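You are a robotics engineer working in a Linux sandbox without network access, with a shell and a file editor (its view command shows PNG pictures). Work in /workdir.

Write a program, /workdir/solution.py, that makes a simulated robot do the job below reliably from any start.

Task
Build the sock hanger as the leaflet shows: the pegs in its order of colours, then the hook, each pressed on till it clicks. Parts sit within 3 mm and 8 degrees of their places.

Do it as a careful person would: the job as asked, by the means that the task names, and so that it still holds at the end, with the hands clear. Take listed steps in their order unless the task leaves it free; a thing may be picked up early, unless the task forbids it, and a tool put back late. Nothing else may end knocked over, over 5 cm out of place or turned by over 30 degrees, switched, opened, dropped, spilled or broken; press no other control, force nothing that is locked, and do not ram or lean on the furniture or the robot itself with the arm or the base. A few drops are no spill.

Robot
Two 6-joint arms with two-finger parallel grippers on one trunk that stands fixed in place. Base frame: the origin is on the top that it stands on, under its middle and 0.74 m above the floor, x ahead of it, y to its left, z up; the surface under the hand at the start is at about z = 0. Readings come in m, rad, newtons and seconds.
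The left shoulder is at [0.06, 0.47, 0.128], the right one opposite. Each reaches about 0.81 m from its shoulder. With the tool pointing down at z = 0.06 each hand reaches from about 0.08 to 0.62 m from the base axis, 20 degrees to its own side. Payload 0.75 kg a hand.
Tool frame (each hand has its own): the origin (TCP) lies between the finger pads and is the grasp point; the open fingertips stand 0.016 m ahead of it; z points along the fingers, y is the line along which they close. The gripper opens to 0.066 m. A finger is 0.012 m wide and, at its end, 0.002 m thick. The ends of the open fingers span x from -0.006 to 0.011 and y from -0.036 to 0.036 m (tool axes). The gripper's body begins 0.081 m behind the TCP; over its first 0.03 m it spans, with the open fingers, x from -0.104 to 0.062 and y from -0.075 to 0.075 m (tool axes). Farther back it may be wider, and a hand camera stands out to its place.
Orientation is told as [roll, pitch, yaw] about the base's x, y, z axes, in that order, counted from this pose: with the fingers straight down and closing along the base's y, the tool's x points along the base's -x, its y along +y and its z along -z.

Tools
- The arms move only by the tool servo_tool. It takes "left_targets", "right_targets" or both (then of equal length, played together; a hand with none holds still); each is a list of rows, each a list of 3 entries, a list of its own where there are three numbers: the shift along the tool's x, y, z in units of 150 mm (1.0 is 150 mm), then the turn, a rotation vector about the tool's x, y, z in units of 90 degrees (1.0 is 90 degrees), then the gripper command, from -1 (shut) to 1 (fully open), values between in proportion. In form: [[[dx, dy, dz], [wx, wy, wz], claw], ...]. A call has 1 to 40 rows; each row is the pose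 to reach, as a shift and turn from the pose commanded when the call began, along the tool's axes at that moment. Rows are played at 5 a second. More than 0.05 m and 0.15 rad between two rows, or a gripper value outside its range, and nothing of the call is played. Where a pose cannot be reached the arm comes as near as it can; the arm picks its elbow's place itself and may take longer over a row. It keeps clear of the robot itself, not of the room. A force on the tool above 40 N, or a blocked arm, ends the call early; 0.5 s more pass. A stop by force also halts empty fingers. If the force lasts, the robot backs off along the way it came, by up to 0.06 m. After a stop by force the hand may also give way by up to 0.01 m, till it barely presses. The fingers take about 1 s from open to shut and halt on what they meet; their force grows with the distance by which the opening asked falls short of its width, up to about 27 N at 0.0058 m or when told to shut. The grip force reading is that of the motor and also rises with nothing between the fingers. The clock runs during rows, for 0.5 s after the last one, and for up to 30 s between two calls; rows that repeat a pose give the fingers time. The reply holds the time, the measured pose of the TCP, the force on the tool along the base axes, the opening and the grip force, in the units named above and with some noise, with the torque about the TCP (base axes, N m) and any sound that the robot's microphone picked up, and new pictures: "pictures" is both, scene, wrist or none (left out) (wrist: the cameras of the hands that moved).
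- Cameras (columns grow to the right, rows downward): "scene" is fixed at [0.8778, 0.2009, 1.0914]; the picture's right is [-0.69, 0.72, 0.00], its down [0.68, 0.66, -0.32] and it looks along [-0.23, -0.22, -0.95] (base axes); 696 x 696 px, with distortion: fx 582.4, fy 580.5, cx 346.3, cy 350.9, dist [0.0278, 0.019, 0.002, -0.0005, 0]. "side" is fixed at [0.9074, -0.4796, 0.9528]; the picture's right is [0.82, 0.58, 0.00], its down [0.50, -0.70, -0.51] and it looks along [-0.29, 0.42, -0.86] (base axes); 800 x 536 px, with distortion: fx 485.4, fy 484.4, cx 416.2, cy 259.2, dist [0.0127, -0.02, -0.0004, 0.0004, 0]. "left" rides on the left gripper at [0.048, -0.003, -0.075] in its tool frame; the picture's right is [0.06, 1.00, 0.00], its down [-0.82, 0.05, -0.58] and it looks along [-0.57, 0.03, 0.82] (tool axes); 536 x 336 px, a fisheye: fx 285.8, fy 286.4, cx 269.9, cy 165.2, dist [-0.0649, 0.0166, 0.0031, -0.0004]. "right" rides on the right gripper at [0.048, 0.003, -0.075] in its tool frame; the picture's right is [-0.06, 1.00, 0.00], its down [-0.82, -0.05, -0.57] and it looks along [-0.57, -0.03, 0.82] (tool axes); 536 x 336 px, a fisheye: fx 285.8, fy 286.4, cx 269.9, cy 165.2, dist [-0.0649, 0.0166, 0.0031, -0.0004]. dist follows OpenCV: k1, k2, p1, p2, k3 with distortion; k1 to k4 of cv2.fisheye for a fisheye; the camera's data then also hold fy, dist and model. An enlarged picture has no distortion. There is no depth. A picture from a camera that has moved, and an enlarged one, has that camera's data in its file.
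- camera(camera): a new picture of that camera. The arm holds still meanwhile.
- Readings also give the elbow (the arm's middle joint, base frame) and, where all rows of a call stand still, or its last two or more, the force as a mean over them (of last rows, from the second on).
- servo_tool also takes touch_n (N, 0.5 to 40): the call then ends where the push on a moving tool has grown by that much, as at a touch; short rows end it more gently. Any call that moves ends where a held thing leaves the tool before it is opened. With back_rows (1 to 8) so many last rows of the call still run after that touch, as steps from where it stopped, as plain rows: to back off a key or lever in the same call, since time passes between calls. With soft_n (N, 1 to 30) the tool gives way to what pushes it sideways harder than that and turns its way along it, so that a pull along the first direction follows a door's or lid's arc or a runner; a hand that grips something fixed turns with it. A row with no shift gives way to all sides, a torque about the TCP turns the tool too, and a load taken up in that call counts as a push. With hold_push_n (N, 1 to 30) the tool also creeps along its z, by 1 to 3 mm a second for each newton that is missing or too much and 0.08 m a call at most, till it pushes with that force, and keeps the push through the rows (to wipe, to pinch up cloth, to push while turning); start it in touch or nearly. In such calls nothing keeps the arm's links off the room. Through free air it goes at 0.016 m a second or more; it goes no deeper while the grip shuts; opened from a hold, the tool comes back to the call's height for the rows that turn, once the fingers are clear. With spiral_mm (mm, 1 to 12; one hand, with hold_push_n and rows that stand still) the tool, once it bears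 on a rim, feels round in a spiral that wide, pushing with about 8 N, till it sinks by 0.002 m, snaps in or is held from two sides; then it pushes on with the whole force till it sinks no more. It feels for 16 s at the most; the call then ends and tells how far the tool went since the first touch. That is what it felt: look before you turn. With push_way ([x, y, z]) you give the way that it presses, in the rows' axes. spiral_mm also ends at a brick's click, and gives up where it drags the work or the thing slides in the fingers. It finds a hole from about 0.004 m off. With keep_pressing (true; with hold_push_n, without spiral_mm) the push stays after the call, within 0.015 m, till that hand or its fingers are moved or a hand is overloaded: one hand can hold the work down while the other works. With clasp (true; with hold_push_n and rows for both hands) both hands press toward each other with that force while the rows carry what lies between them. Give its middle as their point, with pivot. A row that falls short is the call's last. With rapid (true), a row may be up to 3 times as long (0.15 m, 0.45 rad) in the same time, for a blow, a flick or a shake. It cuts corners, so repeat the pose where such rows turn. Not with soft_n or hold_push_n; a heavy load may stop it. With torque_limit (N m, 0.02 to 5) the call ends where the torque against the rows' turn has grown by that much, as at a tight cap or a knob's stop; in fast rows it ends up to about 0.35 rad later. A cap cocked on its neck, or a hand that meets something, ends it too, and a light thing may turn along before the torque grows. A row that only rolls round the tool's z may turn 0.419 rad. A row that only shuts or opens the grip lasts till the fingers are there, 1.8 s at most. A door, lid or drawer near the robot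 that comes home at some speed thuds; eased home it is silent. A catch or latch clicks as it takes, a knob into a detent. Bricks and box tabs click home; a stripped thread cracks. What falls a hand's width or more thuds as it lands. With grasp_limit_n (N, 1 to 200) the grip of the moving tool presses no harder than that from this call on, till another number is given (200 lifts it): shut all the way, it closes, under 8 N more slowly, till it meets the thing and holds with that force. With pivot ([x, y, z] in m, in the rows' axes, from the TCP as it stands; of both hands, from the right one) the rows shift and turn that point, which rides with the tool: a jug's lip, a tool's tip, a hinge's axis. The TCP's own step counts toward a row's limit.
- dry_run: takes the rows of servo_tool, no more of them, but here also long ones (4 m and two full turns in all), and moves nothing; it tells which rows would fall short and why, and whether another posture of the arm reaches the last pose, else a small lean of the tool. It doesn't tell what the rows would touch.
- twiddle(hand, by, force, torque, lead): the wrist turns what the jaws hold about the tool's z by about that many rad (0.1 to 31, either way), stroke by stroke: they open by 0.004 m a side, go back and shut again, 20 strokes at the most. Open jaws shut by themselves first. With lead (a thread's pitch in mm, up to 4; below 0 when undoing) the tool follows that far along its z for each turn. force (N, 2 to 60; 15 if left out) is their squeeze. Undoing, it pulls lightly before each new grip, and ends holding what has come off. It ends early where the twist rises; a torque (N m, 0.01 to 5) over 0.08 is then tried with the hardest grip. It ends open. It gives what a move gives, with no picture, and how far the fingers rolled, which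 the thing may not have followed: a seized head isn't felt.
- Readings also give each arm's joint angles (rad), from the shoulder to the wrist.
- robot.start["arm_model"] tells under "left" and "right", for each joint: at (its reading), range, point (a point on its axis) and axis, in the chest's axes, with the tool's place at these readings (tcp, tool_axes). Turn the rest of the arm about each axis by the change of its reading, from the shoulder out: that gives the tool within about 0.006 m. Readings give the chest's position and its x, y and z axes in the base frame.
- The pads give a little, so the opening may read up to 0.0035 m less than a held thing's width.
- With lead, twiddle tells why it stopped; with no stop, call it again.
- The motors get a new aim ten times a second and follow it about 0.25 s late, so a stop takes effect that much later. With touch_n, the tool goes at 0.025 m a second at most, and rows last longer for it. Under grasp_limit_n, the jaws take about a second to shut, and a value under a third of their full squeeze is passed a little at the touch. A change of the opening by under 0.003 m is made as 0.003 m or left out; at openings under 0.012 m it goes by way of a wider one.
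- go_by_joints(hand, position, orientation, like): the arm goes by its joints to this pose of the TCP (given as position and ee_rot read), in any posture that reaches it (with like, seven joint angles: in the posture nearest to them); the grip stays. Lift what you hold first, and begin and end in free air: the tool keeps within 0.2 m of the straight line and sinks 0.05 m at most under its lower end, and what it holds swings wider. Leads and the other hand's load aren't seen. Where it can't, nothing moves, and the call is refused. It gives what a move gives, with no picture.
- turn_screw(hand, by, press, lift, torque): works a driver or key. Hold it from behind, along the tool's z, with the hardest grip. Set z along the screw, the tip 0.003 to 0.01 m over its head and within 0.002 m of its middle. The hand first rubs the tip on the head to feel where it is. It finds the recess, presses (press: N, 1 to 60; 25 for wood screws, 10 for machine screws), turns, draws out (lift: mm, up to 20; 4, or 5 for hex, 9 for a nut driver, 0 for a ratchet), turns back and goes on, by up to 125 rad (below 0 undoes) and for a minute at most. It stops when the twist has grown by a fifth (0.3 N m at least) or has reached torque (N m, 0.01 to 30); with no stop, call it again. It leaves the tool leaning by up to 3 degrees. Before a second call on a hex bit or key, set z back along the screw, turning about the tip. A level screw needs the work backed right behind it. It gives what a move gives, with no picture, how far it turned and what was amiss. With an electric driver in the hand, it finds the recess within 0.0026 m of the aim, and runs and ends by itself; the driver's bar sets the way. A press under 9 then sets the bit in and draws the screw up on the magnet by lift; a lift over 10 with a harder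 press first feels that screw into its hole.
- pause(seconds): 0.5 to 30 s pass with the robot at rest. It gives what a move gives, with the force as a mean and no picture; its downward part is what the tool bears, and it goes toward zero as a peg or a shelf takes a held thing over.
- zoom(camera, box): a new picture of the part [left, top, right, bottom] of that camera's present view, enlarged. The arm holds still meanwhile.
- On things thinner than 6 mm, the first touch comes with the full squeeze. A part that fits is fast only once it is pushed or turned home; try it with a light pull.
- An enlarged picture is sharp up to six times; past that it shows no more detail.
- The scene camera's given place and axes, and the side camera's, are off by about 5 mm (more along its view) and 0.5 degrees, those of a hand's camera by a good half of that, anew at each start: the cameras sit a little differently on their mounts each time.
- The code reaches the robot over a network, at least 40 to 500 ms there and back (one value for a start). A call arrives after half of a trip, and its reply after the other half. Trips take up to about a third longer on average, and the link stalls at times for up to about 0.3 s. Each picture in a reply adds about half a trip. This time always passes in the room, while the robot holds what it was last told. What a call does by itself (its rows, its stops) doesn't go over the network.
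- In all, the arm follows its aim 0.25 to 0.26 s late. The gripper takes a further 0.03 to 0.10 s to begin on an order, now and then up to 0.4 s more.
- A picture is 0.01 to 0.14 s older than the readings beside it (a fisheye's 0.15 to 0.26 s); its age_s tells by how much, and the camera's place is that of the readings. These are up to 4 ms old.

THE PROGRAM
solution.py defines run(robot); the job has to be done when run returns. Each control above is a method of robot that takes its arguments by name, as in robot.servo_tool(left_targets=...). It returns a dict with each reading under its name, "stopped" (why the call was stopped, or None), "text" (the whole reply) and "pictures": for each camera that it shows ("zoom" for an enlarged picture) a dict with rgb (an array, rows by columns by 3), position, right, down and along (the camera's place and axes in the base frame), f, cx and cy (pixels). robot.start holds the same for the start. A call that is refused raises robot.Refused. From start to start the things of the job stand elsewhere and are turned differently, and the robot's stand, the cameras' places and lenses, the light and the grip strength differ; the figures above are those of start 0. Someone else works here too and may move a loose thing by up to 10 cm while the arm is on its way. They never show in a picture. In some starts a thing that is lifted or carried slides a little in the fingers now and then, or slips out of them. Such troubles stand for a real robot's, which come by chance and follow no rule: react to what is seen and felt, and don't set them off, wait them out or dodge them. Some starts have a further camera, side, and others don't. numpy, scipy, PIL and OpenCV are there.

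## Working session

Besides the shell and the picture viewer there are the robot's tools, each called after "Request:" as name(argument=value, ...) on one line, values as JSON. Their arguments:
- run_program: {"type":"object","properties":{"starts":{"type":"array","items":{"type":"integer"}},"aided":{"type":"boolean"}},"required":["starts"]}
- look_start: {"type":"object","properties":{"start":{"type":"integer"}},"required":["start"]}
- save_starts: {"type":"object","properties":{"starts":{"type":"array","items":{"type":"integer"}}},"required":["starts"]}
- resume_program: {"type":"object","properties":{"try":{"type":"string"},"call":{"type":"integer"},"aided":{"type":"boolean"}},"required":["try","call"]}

Start 0 reads:
time_s: 0.0
left_position: [0.3235, 0.1427, 0.2713]
left_ee_rot: [0.017, 0.014, -0.007]
left_force: [0.2, 0.7, 0.2]
left_wrist_torque: [0.02, 0.01, 0.01]
left_gripper_width: 0.066
left_gripper_force: 0.1
left_joint angles: [0.892, 0.251, 0.0, 1.094, 0.0, 1.819, 0.887]
left_elbow: [0.1429, 0.3669, 0.4038]
right_position: [0.3685, -0.1946, 0.2081]
right_ee_rot: [-0.014, 0.016, 0.004]
right_force: [-0.5, 0.0, -0.3]
right_wrist_torque: [0.03, -0.02, 0.02]
right_gripper_width: 0.066
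right_gripper_force: 0.0
right_joint angles: [0.728, 0.201, 0.0, 1.379, 0.002, 1.585, 0.723]
right_elbow: [0.1481, -0.3921, 0.4098]
chest position: [-0.0, 0.0002, 0.1279]
chest axes: [[1.0, -0.0004, 0.0], [0.0004, 1.0, 0.0], [0.0, 0.0, 1.0]]
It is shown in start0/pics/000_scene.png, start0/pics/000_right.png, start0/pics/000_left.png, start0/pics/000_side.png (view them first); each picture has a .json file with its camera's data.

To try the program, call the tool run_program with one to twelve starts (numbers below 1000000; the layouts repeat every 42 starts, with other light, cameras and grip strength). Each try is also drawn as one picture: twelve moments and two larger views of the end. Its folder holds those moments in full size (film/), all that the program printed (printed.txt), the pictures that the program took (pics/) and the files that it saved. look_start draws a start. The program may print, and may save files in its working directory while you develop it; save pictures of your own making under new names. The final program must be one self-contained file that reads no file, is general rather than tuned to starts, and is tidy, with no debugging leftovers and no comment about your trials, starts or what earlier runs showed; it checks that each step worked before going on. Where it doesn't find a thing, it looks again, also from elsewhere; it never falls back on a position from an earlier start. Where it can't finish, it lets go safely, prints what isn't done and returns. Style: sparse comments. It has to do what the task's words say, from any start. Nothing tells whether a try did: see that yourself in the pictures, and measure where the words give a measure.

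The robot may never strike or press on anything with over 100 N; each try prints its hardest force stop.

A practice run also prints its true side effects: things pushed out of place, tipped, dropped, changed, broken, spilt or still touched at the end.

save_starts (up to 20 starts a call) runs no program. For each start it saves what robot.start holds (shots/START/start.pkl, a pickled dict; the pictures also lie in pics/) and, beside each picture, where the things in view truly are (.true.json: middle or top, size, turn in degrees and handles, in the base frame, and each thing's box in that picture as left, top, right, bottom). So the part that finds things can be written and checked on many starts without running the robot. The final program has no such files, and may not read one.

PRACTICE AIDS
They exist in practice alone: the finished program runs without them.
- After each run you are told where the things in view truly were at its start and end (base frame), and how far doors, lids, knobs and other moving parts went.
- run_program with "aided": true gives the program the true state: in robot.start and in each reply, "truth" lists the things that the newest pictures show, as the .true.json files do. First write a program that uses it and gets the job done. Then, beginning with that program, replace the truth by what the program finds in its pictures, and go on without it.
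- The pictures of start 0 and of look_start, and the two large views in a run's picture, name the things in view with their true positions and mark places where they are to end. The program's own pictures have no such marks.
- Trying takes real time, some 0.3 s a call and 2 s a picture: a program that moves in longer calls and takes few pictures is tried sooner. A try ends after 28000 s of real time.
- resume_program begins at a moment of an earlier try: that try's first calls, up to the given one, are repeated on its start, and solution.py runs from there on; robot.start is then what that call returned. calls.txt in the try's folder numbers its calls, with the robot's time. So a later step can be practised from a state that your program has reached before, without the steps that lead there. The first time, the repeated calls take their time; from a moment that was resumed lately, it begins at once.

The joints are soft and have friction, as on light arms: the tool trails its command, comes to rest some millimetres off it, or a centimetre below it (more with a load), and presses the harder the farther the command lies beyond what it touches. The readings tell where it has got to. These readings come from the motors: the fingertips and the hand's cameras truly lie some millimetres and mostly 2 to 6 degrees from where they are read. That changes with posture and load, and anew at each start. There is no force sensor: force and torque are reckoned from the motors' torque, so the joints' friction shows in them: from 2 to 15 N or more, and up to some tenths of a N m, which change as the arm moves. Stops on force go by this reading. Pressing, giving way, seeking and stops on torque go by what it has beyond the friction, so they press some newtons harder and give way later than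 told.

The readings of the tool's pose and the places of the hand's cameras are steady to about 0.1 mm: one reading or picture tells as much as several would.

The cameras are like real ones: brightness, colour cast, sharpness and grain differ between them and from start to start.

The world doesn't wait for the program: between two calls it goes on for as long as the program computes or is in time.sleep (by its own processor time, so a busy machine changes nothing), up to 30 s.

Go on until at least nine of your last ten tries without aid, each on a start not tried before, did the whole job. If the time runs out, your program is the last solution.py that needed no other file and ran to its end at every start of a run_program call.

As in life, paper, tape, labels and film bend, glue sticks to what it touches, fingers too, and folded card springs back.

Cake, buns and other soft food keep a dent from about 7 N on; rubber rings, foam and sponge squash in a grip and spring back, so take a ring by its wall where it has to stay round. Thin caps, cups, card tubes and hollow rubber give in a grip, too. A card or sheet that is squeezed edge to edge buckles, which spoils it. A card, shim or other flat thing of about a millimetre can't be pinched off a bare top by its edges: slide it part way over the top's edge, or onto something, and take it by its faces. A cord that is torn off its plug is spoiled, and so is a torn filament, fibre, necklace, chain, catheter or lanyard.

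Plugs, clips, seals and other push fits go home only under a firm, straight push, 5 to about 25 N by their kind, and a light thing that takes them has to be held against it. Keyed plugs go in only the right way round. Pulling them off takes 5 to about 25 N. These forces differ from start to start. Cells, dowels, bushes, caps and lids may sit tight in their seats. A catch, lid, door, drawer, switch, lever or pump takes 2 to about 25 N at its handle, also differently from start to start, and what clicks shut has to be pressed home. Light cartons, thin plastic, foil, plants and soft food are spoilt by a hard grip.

```bash
cd /workdir; ls -laR . | head -50; cat start0/pics/*.json; nproc; free -g; python3 -c "import cv2, scipy, numpy, sys; print(cv2.__version__, scipy.__version__, numpy.__version__, sys.version)"; pip list 2>/dev/null
```

```text
.:
total 16
drwxr-xr-x  4 agent agent 4096 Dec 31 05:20 .
drwxr-xr-x 22 root  root  4096 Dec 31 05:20 ..
drwxr-xr-x  2 agent agent 4096 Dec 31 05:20 pics
drwxr-xr-x  3 agent agent 4096 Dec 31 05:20 start0

./pics:
total 8
drwxr-xr-x 2 agent agent 4096 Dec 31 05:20 .
drwxr-xr-x 4 agent agent 4096 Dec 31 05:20 ..

./start0:
total 12
drwxr-xr-x 3 agent agent 4096 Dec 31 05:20 .
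drwxr-xr-x 4 agent agent 4096 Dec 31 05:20 ..
drwxr-xr-x 2 agent agent 4096 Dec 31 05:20 pics

./start0/pics:
total 2224
drwxr-xr-x 2 agent agent   4096 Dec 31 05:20 .
drwxr-xr-x 3 agent agent   4096 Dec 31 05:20 ..
-rw-r--r-- 1 agent agent    274 Jan  1  1970 000_left.json
-rw-r--r-- 1 agent agent 251633 Jan  1  1970 000_left.png
-rw-r--r-- 1 agent agent    277 Jan  1  1970 000_right.json
-rw-r--r-- 1 agent agent 223522 Jan  1  1970 000_right.png
-rw-r--r-- 1 agent agent    272 Jan  1  1970 000_scene.json
-rw-r--r-- 1 agent agent 952235 Jan  1  1970 000_scene.png
-rw-r--r-- 1 agent agent    275 Jan  1  1970 000_side.json
-rw-r--r-- 1 agent agent 816195 Jan  1  1970 000_side.png
{"position": [0.2775, 0.1386, 0.3472], "right": [-0.0537, 0.9984, 0.0171], "down": [0.8257, 0.0348, 0.563], "along": [0.5615, 0.0444, -0.8263], "f": 285.8, "cx": 269.9, "cy": 165.2, "fy": 286.4, "dist": [-0.0649, 0.0166, 0.0031, -0.0004], "model": "fisheye", "age_s": 0.215}{"position": [0.3225, -0.191, 0.2842], "right": [0.0555, 0.9983, -0.0153], "down": [0.8269, -0.0374, 0.5611], "along": [0.5596, -0.0438, -0.8276], "f": 285.8, "cx": 269.9, "cy": 165.2, "fy": 286.4, "dist": [-0.0649, 0.0166, 0.0031, -0.0004], "model": "fisheye", "age_s": 0.224}{"position": [0.8778, 0.2009, 1.0914], "right": [-0.6929, 0.721, 0.0], "down": [0.6826, 0.656, -0.3222], "along": [-0.2323, -0.2233, -0.9467], "f": 582.4, "cx": 346.3, "cy": 350.9, "fy": 580.5, "dist": [0.0278, 0.019, 0.002, -0.0005, 0], "model": "radial", "age_s": 0.096}{"position": [0.9074, -0.4796, 0.9528], "right": [0.8174, 0.5761, 0.0], "down": [0.4955, -0.7031, -0.5099], "along": [-0.2938, 0.4168, -0.8602], "f": 485.4, "cx": 416.2, "cy": 259.2, "fy": 484.4, "dist": [0.0127, -0.02, -0.0004, 0.0004, 0], "model": "radial", "age_s": 0.083}2
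               total        used        free      shared  buff/cache   available
Mem:               3           0           3           0           0           3
Swap:              0           0           0
4.12.0 1.16.1 2.3.5 3.13.15 (main, Aug  5 2026, 12:25:43) [GCC 15.3.0]
```

View /workdir/start0/pics/000_scene.png

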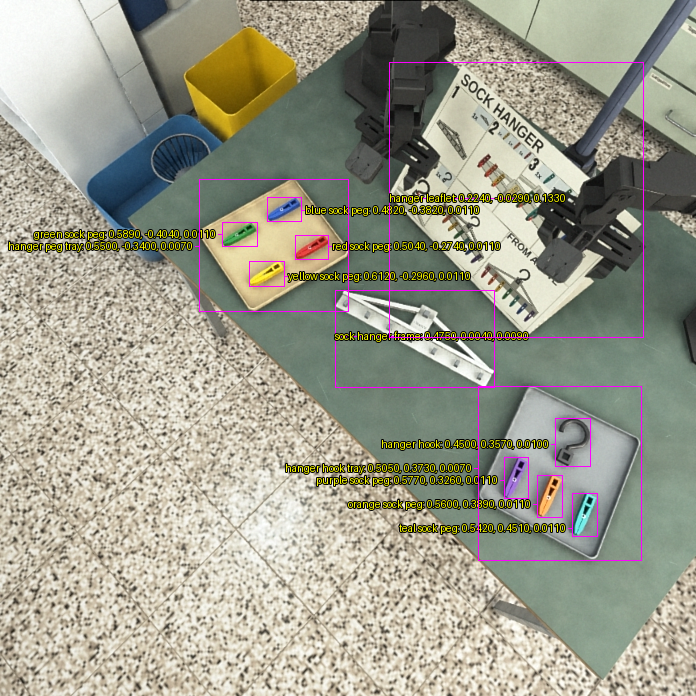

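View /workdir/start0/pics/000_right.png

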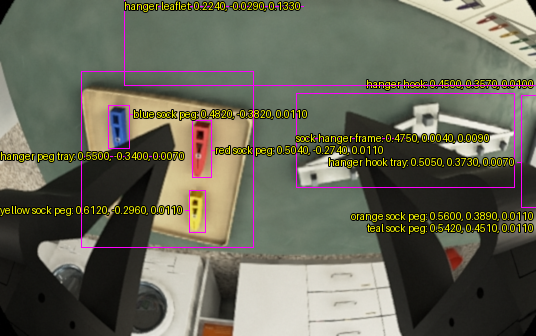

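View /workdir/start0/pics/000_left.png

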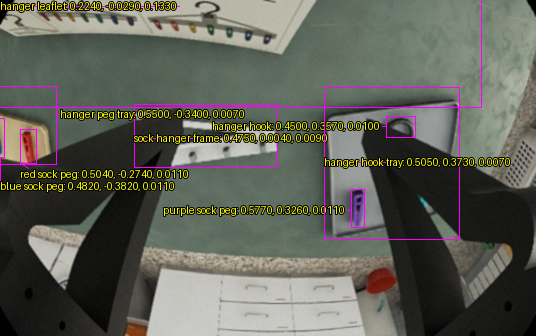

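View /workdir/start0/pics/000_side.png

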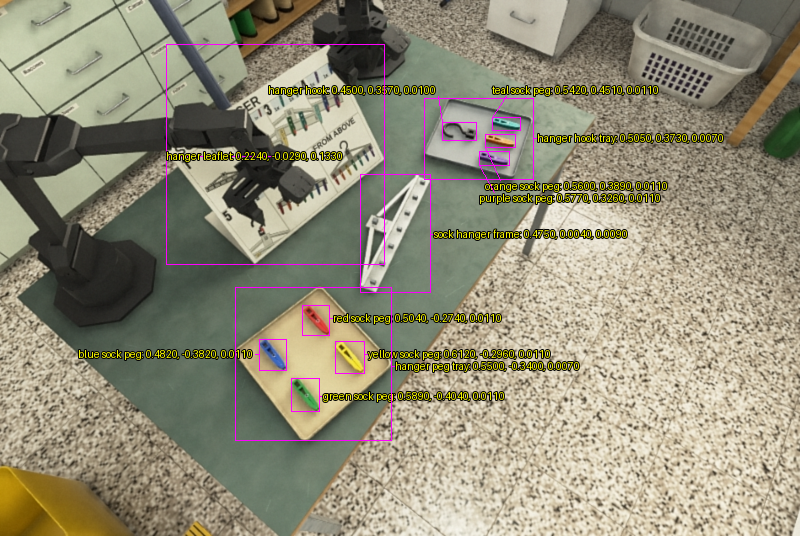

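Request:
save_starts(starts=[0,1,2,3,4,5,6,7,8,9,10,11,12,13,14,15,16,17,18,19])

```text
shots/0: start.pkl, pics/000_scene.true.json, pics/000_right.true.json, pics/000_left.true.json, pics/000_side.true.json
shots/1: start.pkl, pics/000_scene.true.json, pics/000_right.true.json, pics/000_left.true.json, pics/000_side.true.json
shots/2: start.pkl, pics/000_scene.true.json, pics/000_right.true.json, pics/000_left.true.json, pics/000_side.true.json
shots/3: start.pkl, pics/000_scene.true.json, pics/000_right.true.json, pics/000_left.true.json, pics/000_side.true.json
shots/4: start.pkl, pics/000_scene.true.json, pics/000_right.true.json, pics/000_left.true.json, pics/000_side.true.json
shots/5: start.pkl, pics/000_scene.true.json, pics/000_right.true.json, pics/000_left.true.json, pics/000_side.true.json
shots/6: start.pkl, pics/000_scene.true.json, pics/000_right.true.json, pics/000_left.true.json, pics/000_side.true.json
shots/7: start.pkl, pics/000_scene.true.json, pics/000_right.true.json, pics/000_left.true.json, pics/000_side.true.json
shots/8: start.pkl, pics/000_scene.true.json, pics/000_right.true.json, pics/000_left.true.json, pics/000_side.true.json
shots/9: start.pkl, pics/000_scene.true.json, pics/000_right.true.json, pics/000_left.true.json, pics/000_side.true.json
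shots/10: start.pkl, pics/000_scene.true.json, pics/000_right.true.json, pics/000_left.true.json, pics/000_side.true.json
shots/11: start.pkl, pics/000_scene.true.json, pics/000_right.true.json, pics/000_left.true.json, pics/000_side.true.json
shots/12: start.pkl, pics/000_scene.true.json, pics/000_right.true.json, pics/000_left.true.json, pics/000_side.true.json
shots/13: start.pkl, pics/000_scene.true.json, pics/000_right.true.json, pics/000_left.true.json, pics/000_side.true.json
shots/14: start.pkl, pics/000_scene.true.json, pics/000_right.true.json, pics/000_left.true.json, pics/000_side.true.json
shots/15: start.pkl, pics/000_scene.true.json, pics/000_right.true.json, pics/000_left.true.json, pics/000_side.true.json
shots/16: start.pkl, pics/000_scene.true.json, pics/000_right.true.json, pics/000_left.true.json, pics/000_side.true.json
shots/17: start.pkl, pics/000_scene.true.json, pics/000_right.true.json, pics/000_left.true.json, pics/000_side.true.json
shots/18: start.pkl, pics/000_scene.true.json, pics/000_right.true.json, pics/000_left.true.json, pics/000_side.true.json
shots/19: start.pkl, pics/000_scene.true.json, pics/000_right.true.json, pics/000_left.true.json, pics/000_side.true.json
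```

```bash
cd /workdir; ls -R shots/0 ; ls pics | head; cat shots/0/pics/*scene.true.json; python3 -c "
import pickle
d=pickle.load(open('shots/0/start.pkl','rb'))
for k,v in d.items():
    if k=='pictures':
        for c,p in v.items(): print(c,{a:(b.shape if a=='rgb' else b) for a,b in p.items()})
    else: print(k,repr(v))
"
```

```text
shots/0:
pics
start.pkl

shots/0/pics:
000_left.json
000_left.png
000_left.true.json
000_right.json
000_right.png
000_right.true.json
000_scene.json
000_scene.png
000_scene.true.json
000_side.json
000_side.png
000_side.true.json
{"time_s": 0.0, "things": [{"name": "sock hanger frame", "centre": [0.475, 0.004, 0.009], "size": [0.336, 0.093, 0.017], "yaw": 104.0, "tilt": 0, "foot_top_z": [0.0, 0.017], "box": [335, 290, 494, 387]}, {"name": "red sock peg", "centre": [0.504, -0.274, 0.011], "size": [0.017, 0.074, 0.013], "yaw": 78.0, "tilt": 0, "foot_top_z": [0.004, 0.017], "box": [295, 235, 328, 259]}, {"name": "orange sock peg", "centre": [0.56, 0.389, 0.011], "size": [0.017, 0.074, 0.013], "yaw": 106.0, "tilt": 0, "foot_top_z": [0.004, 0.017], "box": [537, 475, 562, 517]}, {"name": "yellow sock peg", "centre": [0.612, -0.296, 0.011], "size": [0.017, 0.074, 0.013], "yaw": 78.0, "tilt": 0, "foot_top_z": [0.004, 0.017], "box": [249, 261, 284, 286]}, {"name": "green sock peg", "centre": [0.589, -0.404, 0.011], "size": [0.017, 0.074, 0.013], "yaw": 78.0, "tilt": 0, "foot_top_z": [0.004, 0.017], "box": [222, 222, 257, 246]}, {"name": "teal sock peg", "centre": [0.542, 0.451, 0.011], "size": [0.017, 0.074, 0.013], "yaw": 106.0, "tilt": 0, "foot_top_z": [0.004, 0.017], "box": [572, 493, 597, 536]}, {"name": "blue sock peg", "centre": [0.482, -0.382, 0.011], "size": [0.017, 0.074, 0.013], "yaw": 78.0, "tilt": 0, "foot_top_z": [0.004, 0.017],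 "box": [267, 197, 301, 221]}, {"name": "purple sock peg", "centre": [0.577, 0.326, 0.011], "size": [0.017, 0.074, 0.013], "yaw": 106.0, "tilt": 0, "foot_top_z": [0.004, 0.017], "box": [504, 457, 528, 498]}, {"name": "hanger hook", "centre": [0.45, 0.357, 0.01], "size": [0.061, 0.092, 0.015], "yaw": 106.0, "tilt": 0, "foot_top_z": [0.002, 0.017], "box": [555, 418, 590, 466]}, {"name": "hanger leaflet", "centre": [0.224, -0.029, 0.133], "size": [0.42, 0.193, 0.265], "yaw": 83.0, "tilt": 0, "foot_top_z": [0.0, 0.265], "box": [389, 62, 643, 337]}, {"name": "hanger peg tray", "centre": [0.55, -0.34, 0.007], "size": [0.22, 0.24, 0.014], "yaw": 78.0, "tilt": 0, "foot_top_z": [0.0, 0.014], "box": [199, 179, 348, 311]}, {"name": "hanger hook tray", "centre": [0.505, 0.373, 0.007], "size": [0.22, 0.24, 0.014], "yaw": 106.0, "tilt": 0, "foot_top_z": [0.0, 0.014], "box": [478, 386, 641, 560]}]}stopped None
text 'time_s: 0.0\nleft_position: [0.3235, 0.1427, 0.2713]\nleft_ee_rot: [0.017, 0.014, -0.007]\nleft_force: [0.2, 0.7, 0.2]\nleft_wrist_torque: [0.02, 0.01, 0.01]\nleft_gripper_width: 0.066\nleft_gripper_force: 0.1\nleft_joint angles: [0.892, 0.251, 0.0, 1.094, 0.0, 1.819, 0.887]\nleft_elbow: [0.1429, 0.3669, 0.4038]\nright_position: [0.3685, -0.1946, 0.2081]\nright_ee_rot: [-0.014, 0.016, 0.004]\nright_force: [-0.5, 0.0, -0.3]\nright_wrist_torque: [0.03, -0.02, 0.02]\nright_gripper_width: 0.066\nright_gripper_force: 0.0\nright_joint angles: [0.728, 0.201, 0.0, 1.379, 0.002, 1.585, 0.723]\nright_elbow: [0.1481, -0.3921, 0.4098]\nchest position: [-0.0, 0.0002, 0.1279]\nchest axes: [[1.0, -0.0004, 0.0], [0.0004, 1.0, 0.0], [0.0, 0.0, 1.0]]'
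time_s 0.0
left_position [0.3235, 0.1427, 0.2713]
left_ee_rot [0.017, 0.014, -0.007]
left_force [0.2, 0.7, 0.2]
left_wrist_torque [0.02, 0.01, 0.01]
left_gripper_width 0.066
left_gripper_force 0.1
left_joint angles [0.892, 0.251, 0.0, 1.094, 0.0, 1.819, 0.887]
left_elbow [0.1429, 0.3669, 0.4038]
right_position [0.3685, -0.1946, 0.2081]
right_ee_rot [-0.014, 0.016, 0.004]
right_force [-0.5, 0.0, -0.3]
right_wrist_torque [0.03, -0.02, 0.02]
right_gripper_width 0.066
right_gripper_force 0.0
right_joint angles [0.728, 0.201, 0.0, 1.379, 0.002, 1.585, 0.723]
right_elbow [0.1481, -0.3921, 0.4098]
chest position [-0.0, 0.0002, 0.1279]
chest axes [[1.0, -0.0004, 0.0], [0.0004, 1.0, 0.0], [0.0, 0.0, 1.0]]
scene {'position': array([0.8778, 0.2009, 1.0914]), 'right': array([-0.6929,  0.721 ,  0.    ]), 'down': array([ 0.6826,  0.656 , -0.3222]), 'along': array([-0.2323, -0.2233, -0.9467]), 'f': 582.4, 'cx': 346.3, 'cy': 350.9, 'fy': 580.5, 'dist': array([ 0.0278,  0.019 ,  0.002 , -0.0005,  0.    ]), 'model': 'radial', 'age_s': 0.096, 'rgb': (696, 696, 3)}
right {'position': array([ 0.3225, -0.191 ,  0.2842]), 'right': array([ 0.0555,  0.9983, -0.0153]), 'down': array([ 0.8269, -0.0374,  0.5611]), 'along': array([ 0.5596, -0.0438, -0.8276]), 'f': 285.8, 'cx': 269.9, 'cy': 165.2, 'fy': 286.4, 'dist': array([-0.0649,  0.0166,  0.0031, -0.0004]), 'model': 'fisheye', 'age_s': 0.224, 'rgb': (336, 536, 3)}
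left {'position': array([0.2775, 0.1386, 0.3472]), 'right': array([-0.0537,  0.9984,  0.0171]), 'down': array([0.8257, 0.0348, 0.563 ]), 'along': array([ 0.5615,  0.0444, -0.8263]), 'f': 285.8, 'cx': 269.9, 'cy': 165.2, 'fy': 286.4, 'dist': array([-0.0649,  0.0166,  0.0031, -0.0004]), 'model': 'fisheye', 'age_s': 0.215, 'rgb': (336, 536, 3)}
side {'position': array([ 0.9074, -0.4796,  0.9528]), 'right': array([0.8174, 0.5761, 0.    ]), 'down': array([ 0.4955, -0.7031, -0.5099]), 'along': array([-0.2938,  0.4168, -0.8602]), 'f': 485.4, 'cx': 416.2, 'cy': 259.2, 'fy': 484.4, 'dist': array([ 0.0127, -0.02  , -0.0004,  0.0004,  0.    ]), 'model': 'radial', 'age_s': 0.083, 'rgb': (536, 800, 3)}
arm_model {'left': {'at': [0.89239, 0.25063, 0.0, 1.09467, 0.00087, 1.81863, 0.88593], 'range': [[-3.05433, 3.05433], [-1.81514, 1.22173], [0.0, 0.0], [0.03491, 3.10669], [-3.05433, 3.05433], [-1.8326, 2.19911], [-3.05433, 3.05433]], 'point': [[0.06, 0.47, -0.048], [0.06, 0.47, 0.0], [0.06, 0.47, 0.0], [0.1429, 0.3672, 0.2759], [0.2652, 0.2154, 0.3206], [0.3264, 0.1395, 0.343], [0.3248, 0.1413, 0.2383]], 'axis': [[0.0, 0.0, -1.0], [0.7786, 0.6275, 0.0], [0.0, 0.0, 0.0], [0.7786, 0.6275, 0.0], [-0.6116, 0.7589, -0.2237], [0.7787, 0.6274, -0.0008], [0.0146, -0.0168, 0.9998]], 'slides': [False, False, False, False, False, False, False], 'tcp': [0.3235, 0.1429, 0.1433], 'tool_axes': [[-0.9999, 0.0057, 0.0139], [0.0059, 0.9998, 0.0167], [-0.0138, 0.0168, -0.9998]]}, 'right': {'at': [0.72815, 0.20019, 0.0, 1.37864, 0.00122, 1.58476, 0.72292], 'range': [[-3.05433, 3.05433], [-1.81514, 1.22173], [0.0, 0.0], [0.03491, 3.10669], [-3.05433, 3.05433], [-1.8326, 2.19911], [-3.05433, 3.05433]], 'point': [[0.06, -0.47, -0.048], [0.06, -0.47, 0.0], [0.06, -0.47, 0.0], [0.1481, -0.3915, 0.2822], [0.2974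, -0.2584, 0.2806], [0.372, -0.1918, 0.2798], [0.3702, -0.1933, 0.1751]], 'axis': [[0.0, 0.0, 1.0], [-0.6655, 0.7464, 0.0], [0.0, 0.0, 0.0], [-0.6655, 0.7464, 0.0], [0.7464, 0.6654, -0.008], [-0.6654, 0.7464, 0.0012], [-0.0171, -0.0137, -0.9998]], 'slides': [False, False, False, False, False, False, False], 'tcp': [0.3687, -0.1946, 0.0801], 'tool_axes': [[-0.9999, -0.0042, 0.0164], [-0.0045, 0.9999, -0.0136], [-0.0163, -0.0136, -0.9998]]}}
```

Request:
save_starts(starts=[20,21,22,23,24,25,26,27,28,29,30,31,32,33,34,35,36,37,38,39])

```text
shots/20: start.pkl, pics/000_scene.true.json, pics/000_right.true.json, pics/000_left.true.json, pics/000_side.true.json
shots/21: start.pkl, pics/000_scene.true.json, pics/000_right.true.json, pics/000_left.true.json, pics/000_side.true.json
shots/22: start.pkl, pics/000_scene.true.json, pics/000_right.true.json, pics/000_left.true.json, pics/000_side.true.json
shots/23: start.pkl, pics/000_scene.true.json, pics/000_right.true.json, pics/000_left.true.json, pics/000_side.true.json
shots/24: start.pkl, pics/000_scene.true.json, pics/000_right.true.json, pics/000_left.true.json, pics/000_side.true.json
shots/25: start.pkl, pics/000_scene.true.json, pics/000_right.true.json, pics/000_left.true.json, pics/000_side.true.json
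shots/26: start.pkl, pics/000_scene.true.json, pics/000_right.true.json, pics/000_left.true.json, pics/000_side.true.json
shots/27: start.pkl, pics/000_scene.true.json, pics/000_right.true.json, pics/000_left.true.json, pics/000_side.true.json
shots/28: start.pkl, pics/000_scene.true.json, pics/000_right.true.json, pics/000_left.true.json, pics/000_side.true.json
shots/29: start.pkl, pics/000_scene.true.json, pics/000_right.true.json, pics/000_left.true.json, pics/000_side.true.json
shots/30: start.pkl, pics/000_scene.true.json, pics/000_right.true.json, pics/000_left.true.json, pics/000_side.true.json
shots/31: start.pkl, pics/000_scene.true.json, pics/000_right.true.json, pics/000_left.true.json, pics/000_side.true.json
shots/32: start.pkl, pics/000_scene.true.json, pics/000_right.true.json, pics/000_left.true.json, pics/000_side.true.json
shots/33: start.pkl, pics/000_scene.true.json, pics/000_right.true.json, pics/000_left.true.json, pics/000_side.true.json
shots/34: start.pkl, pics/000_scene.true.json, pics/000_right.true.json, pics/000_left.true.json, pics/000_side.true.json
shots/35: start.pkl, pics/000_scene.true.json, pics/000_right.true.json, pics/000_left.true.json, pics/000_side.true.json
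shots/36: start.pkl, pics/000_scene.true.json, pics/000_right.true.json, pics/000_left.true.json, pics/000_side.true.json
shots/37: start.pkl, pics/000_scene.true.json, pics/000_right.true.json, pics/000_left.true.json, pics/000_side.true.json
shots/38: start.pkl, pics/000_scene.true.json, pics/000_right.true.json, pics/000_left.true.json, pics/000_side.true.json
shots/39: start.pkl, pics/000_scene.true.json, pics/000_right.true.json, pics/000_left.true.json, pics/000_side.true.json
```

Request:
save_starts(starts=[40,41,42,43,44,45])

```text
shots/40: start.pkl, pics/000_scene.true.json, pics/000_right.true.json, pics/000_left.true.json, pics/000_side.true.json
shots/41: start.pkl, pics/000_scene.true.json, pics/000_right.true.json, pics/000_left.true.json, pics/000_side.true.json
shots/42: start.pkl, pics/000_scene.true.json, pics/000_right.true.json, pics/000_left.true.json, pics/000_side.true.json
shots/43: start.pkl, pics/000_scene.true.json, pics/000_right.true.json, pics/000_left.true.json, pics/000_side.true.json
shots/44: start.pkl, pics/000_scene.true.json, pics/000_right.true.json, pics/000_left.true.json, pics/000_side.true.json
shots/45: start.pkl, pics/000_scene.true.json, pics/000_right.true.json, pics/000_left.true.json, pics/000_side.true.json
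```

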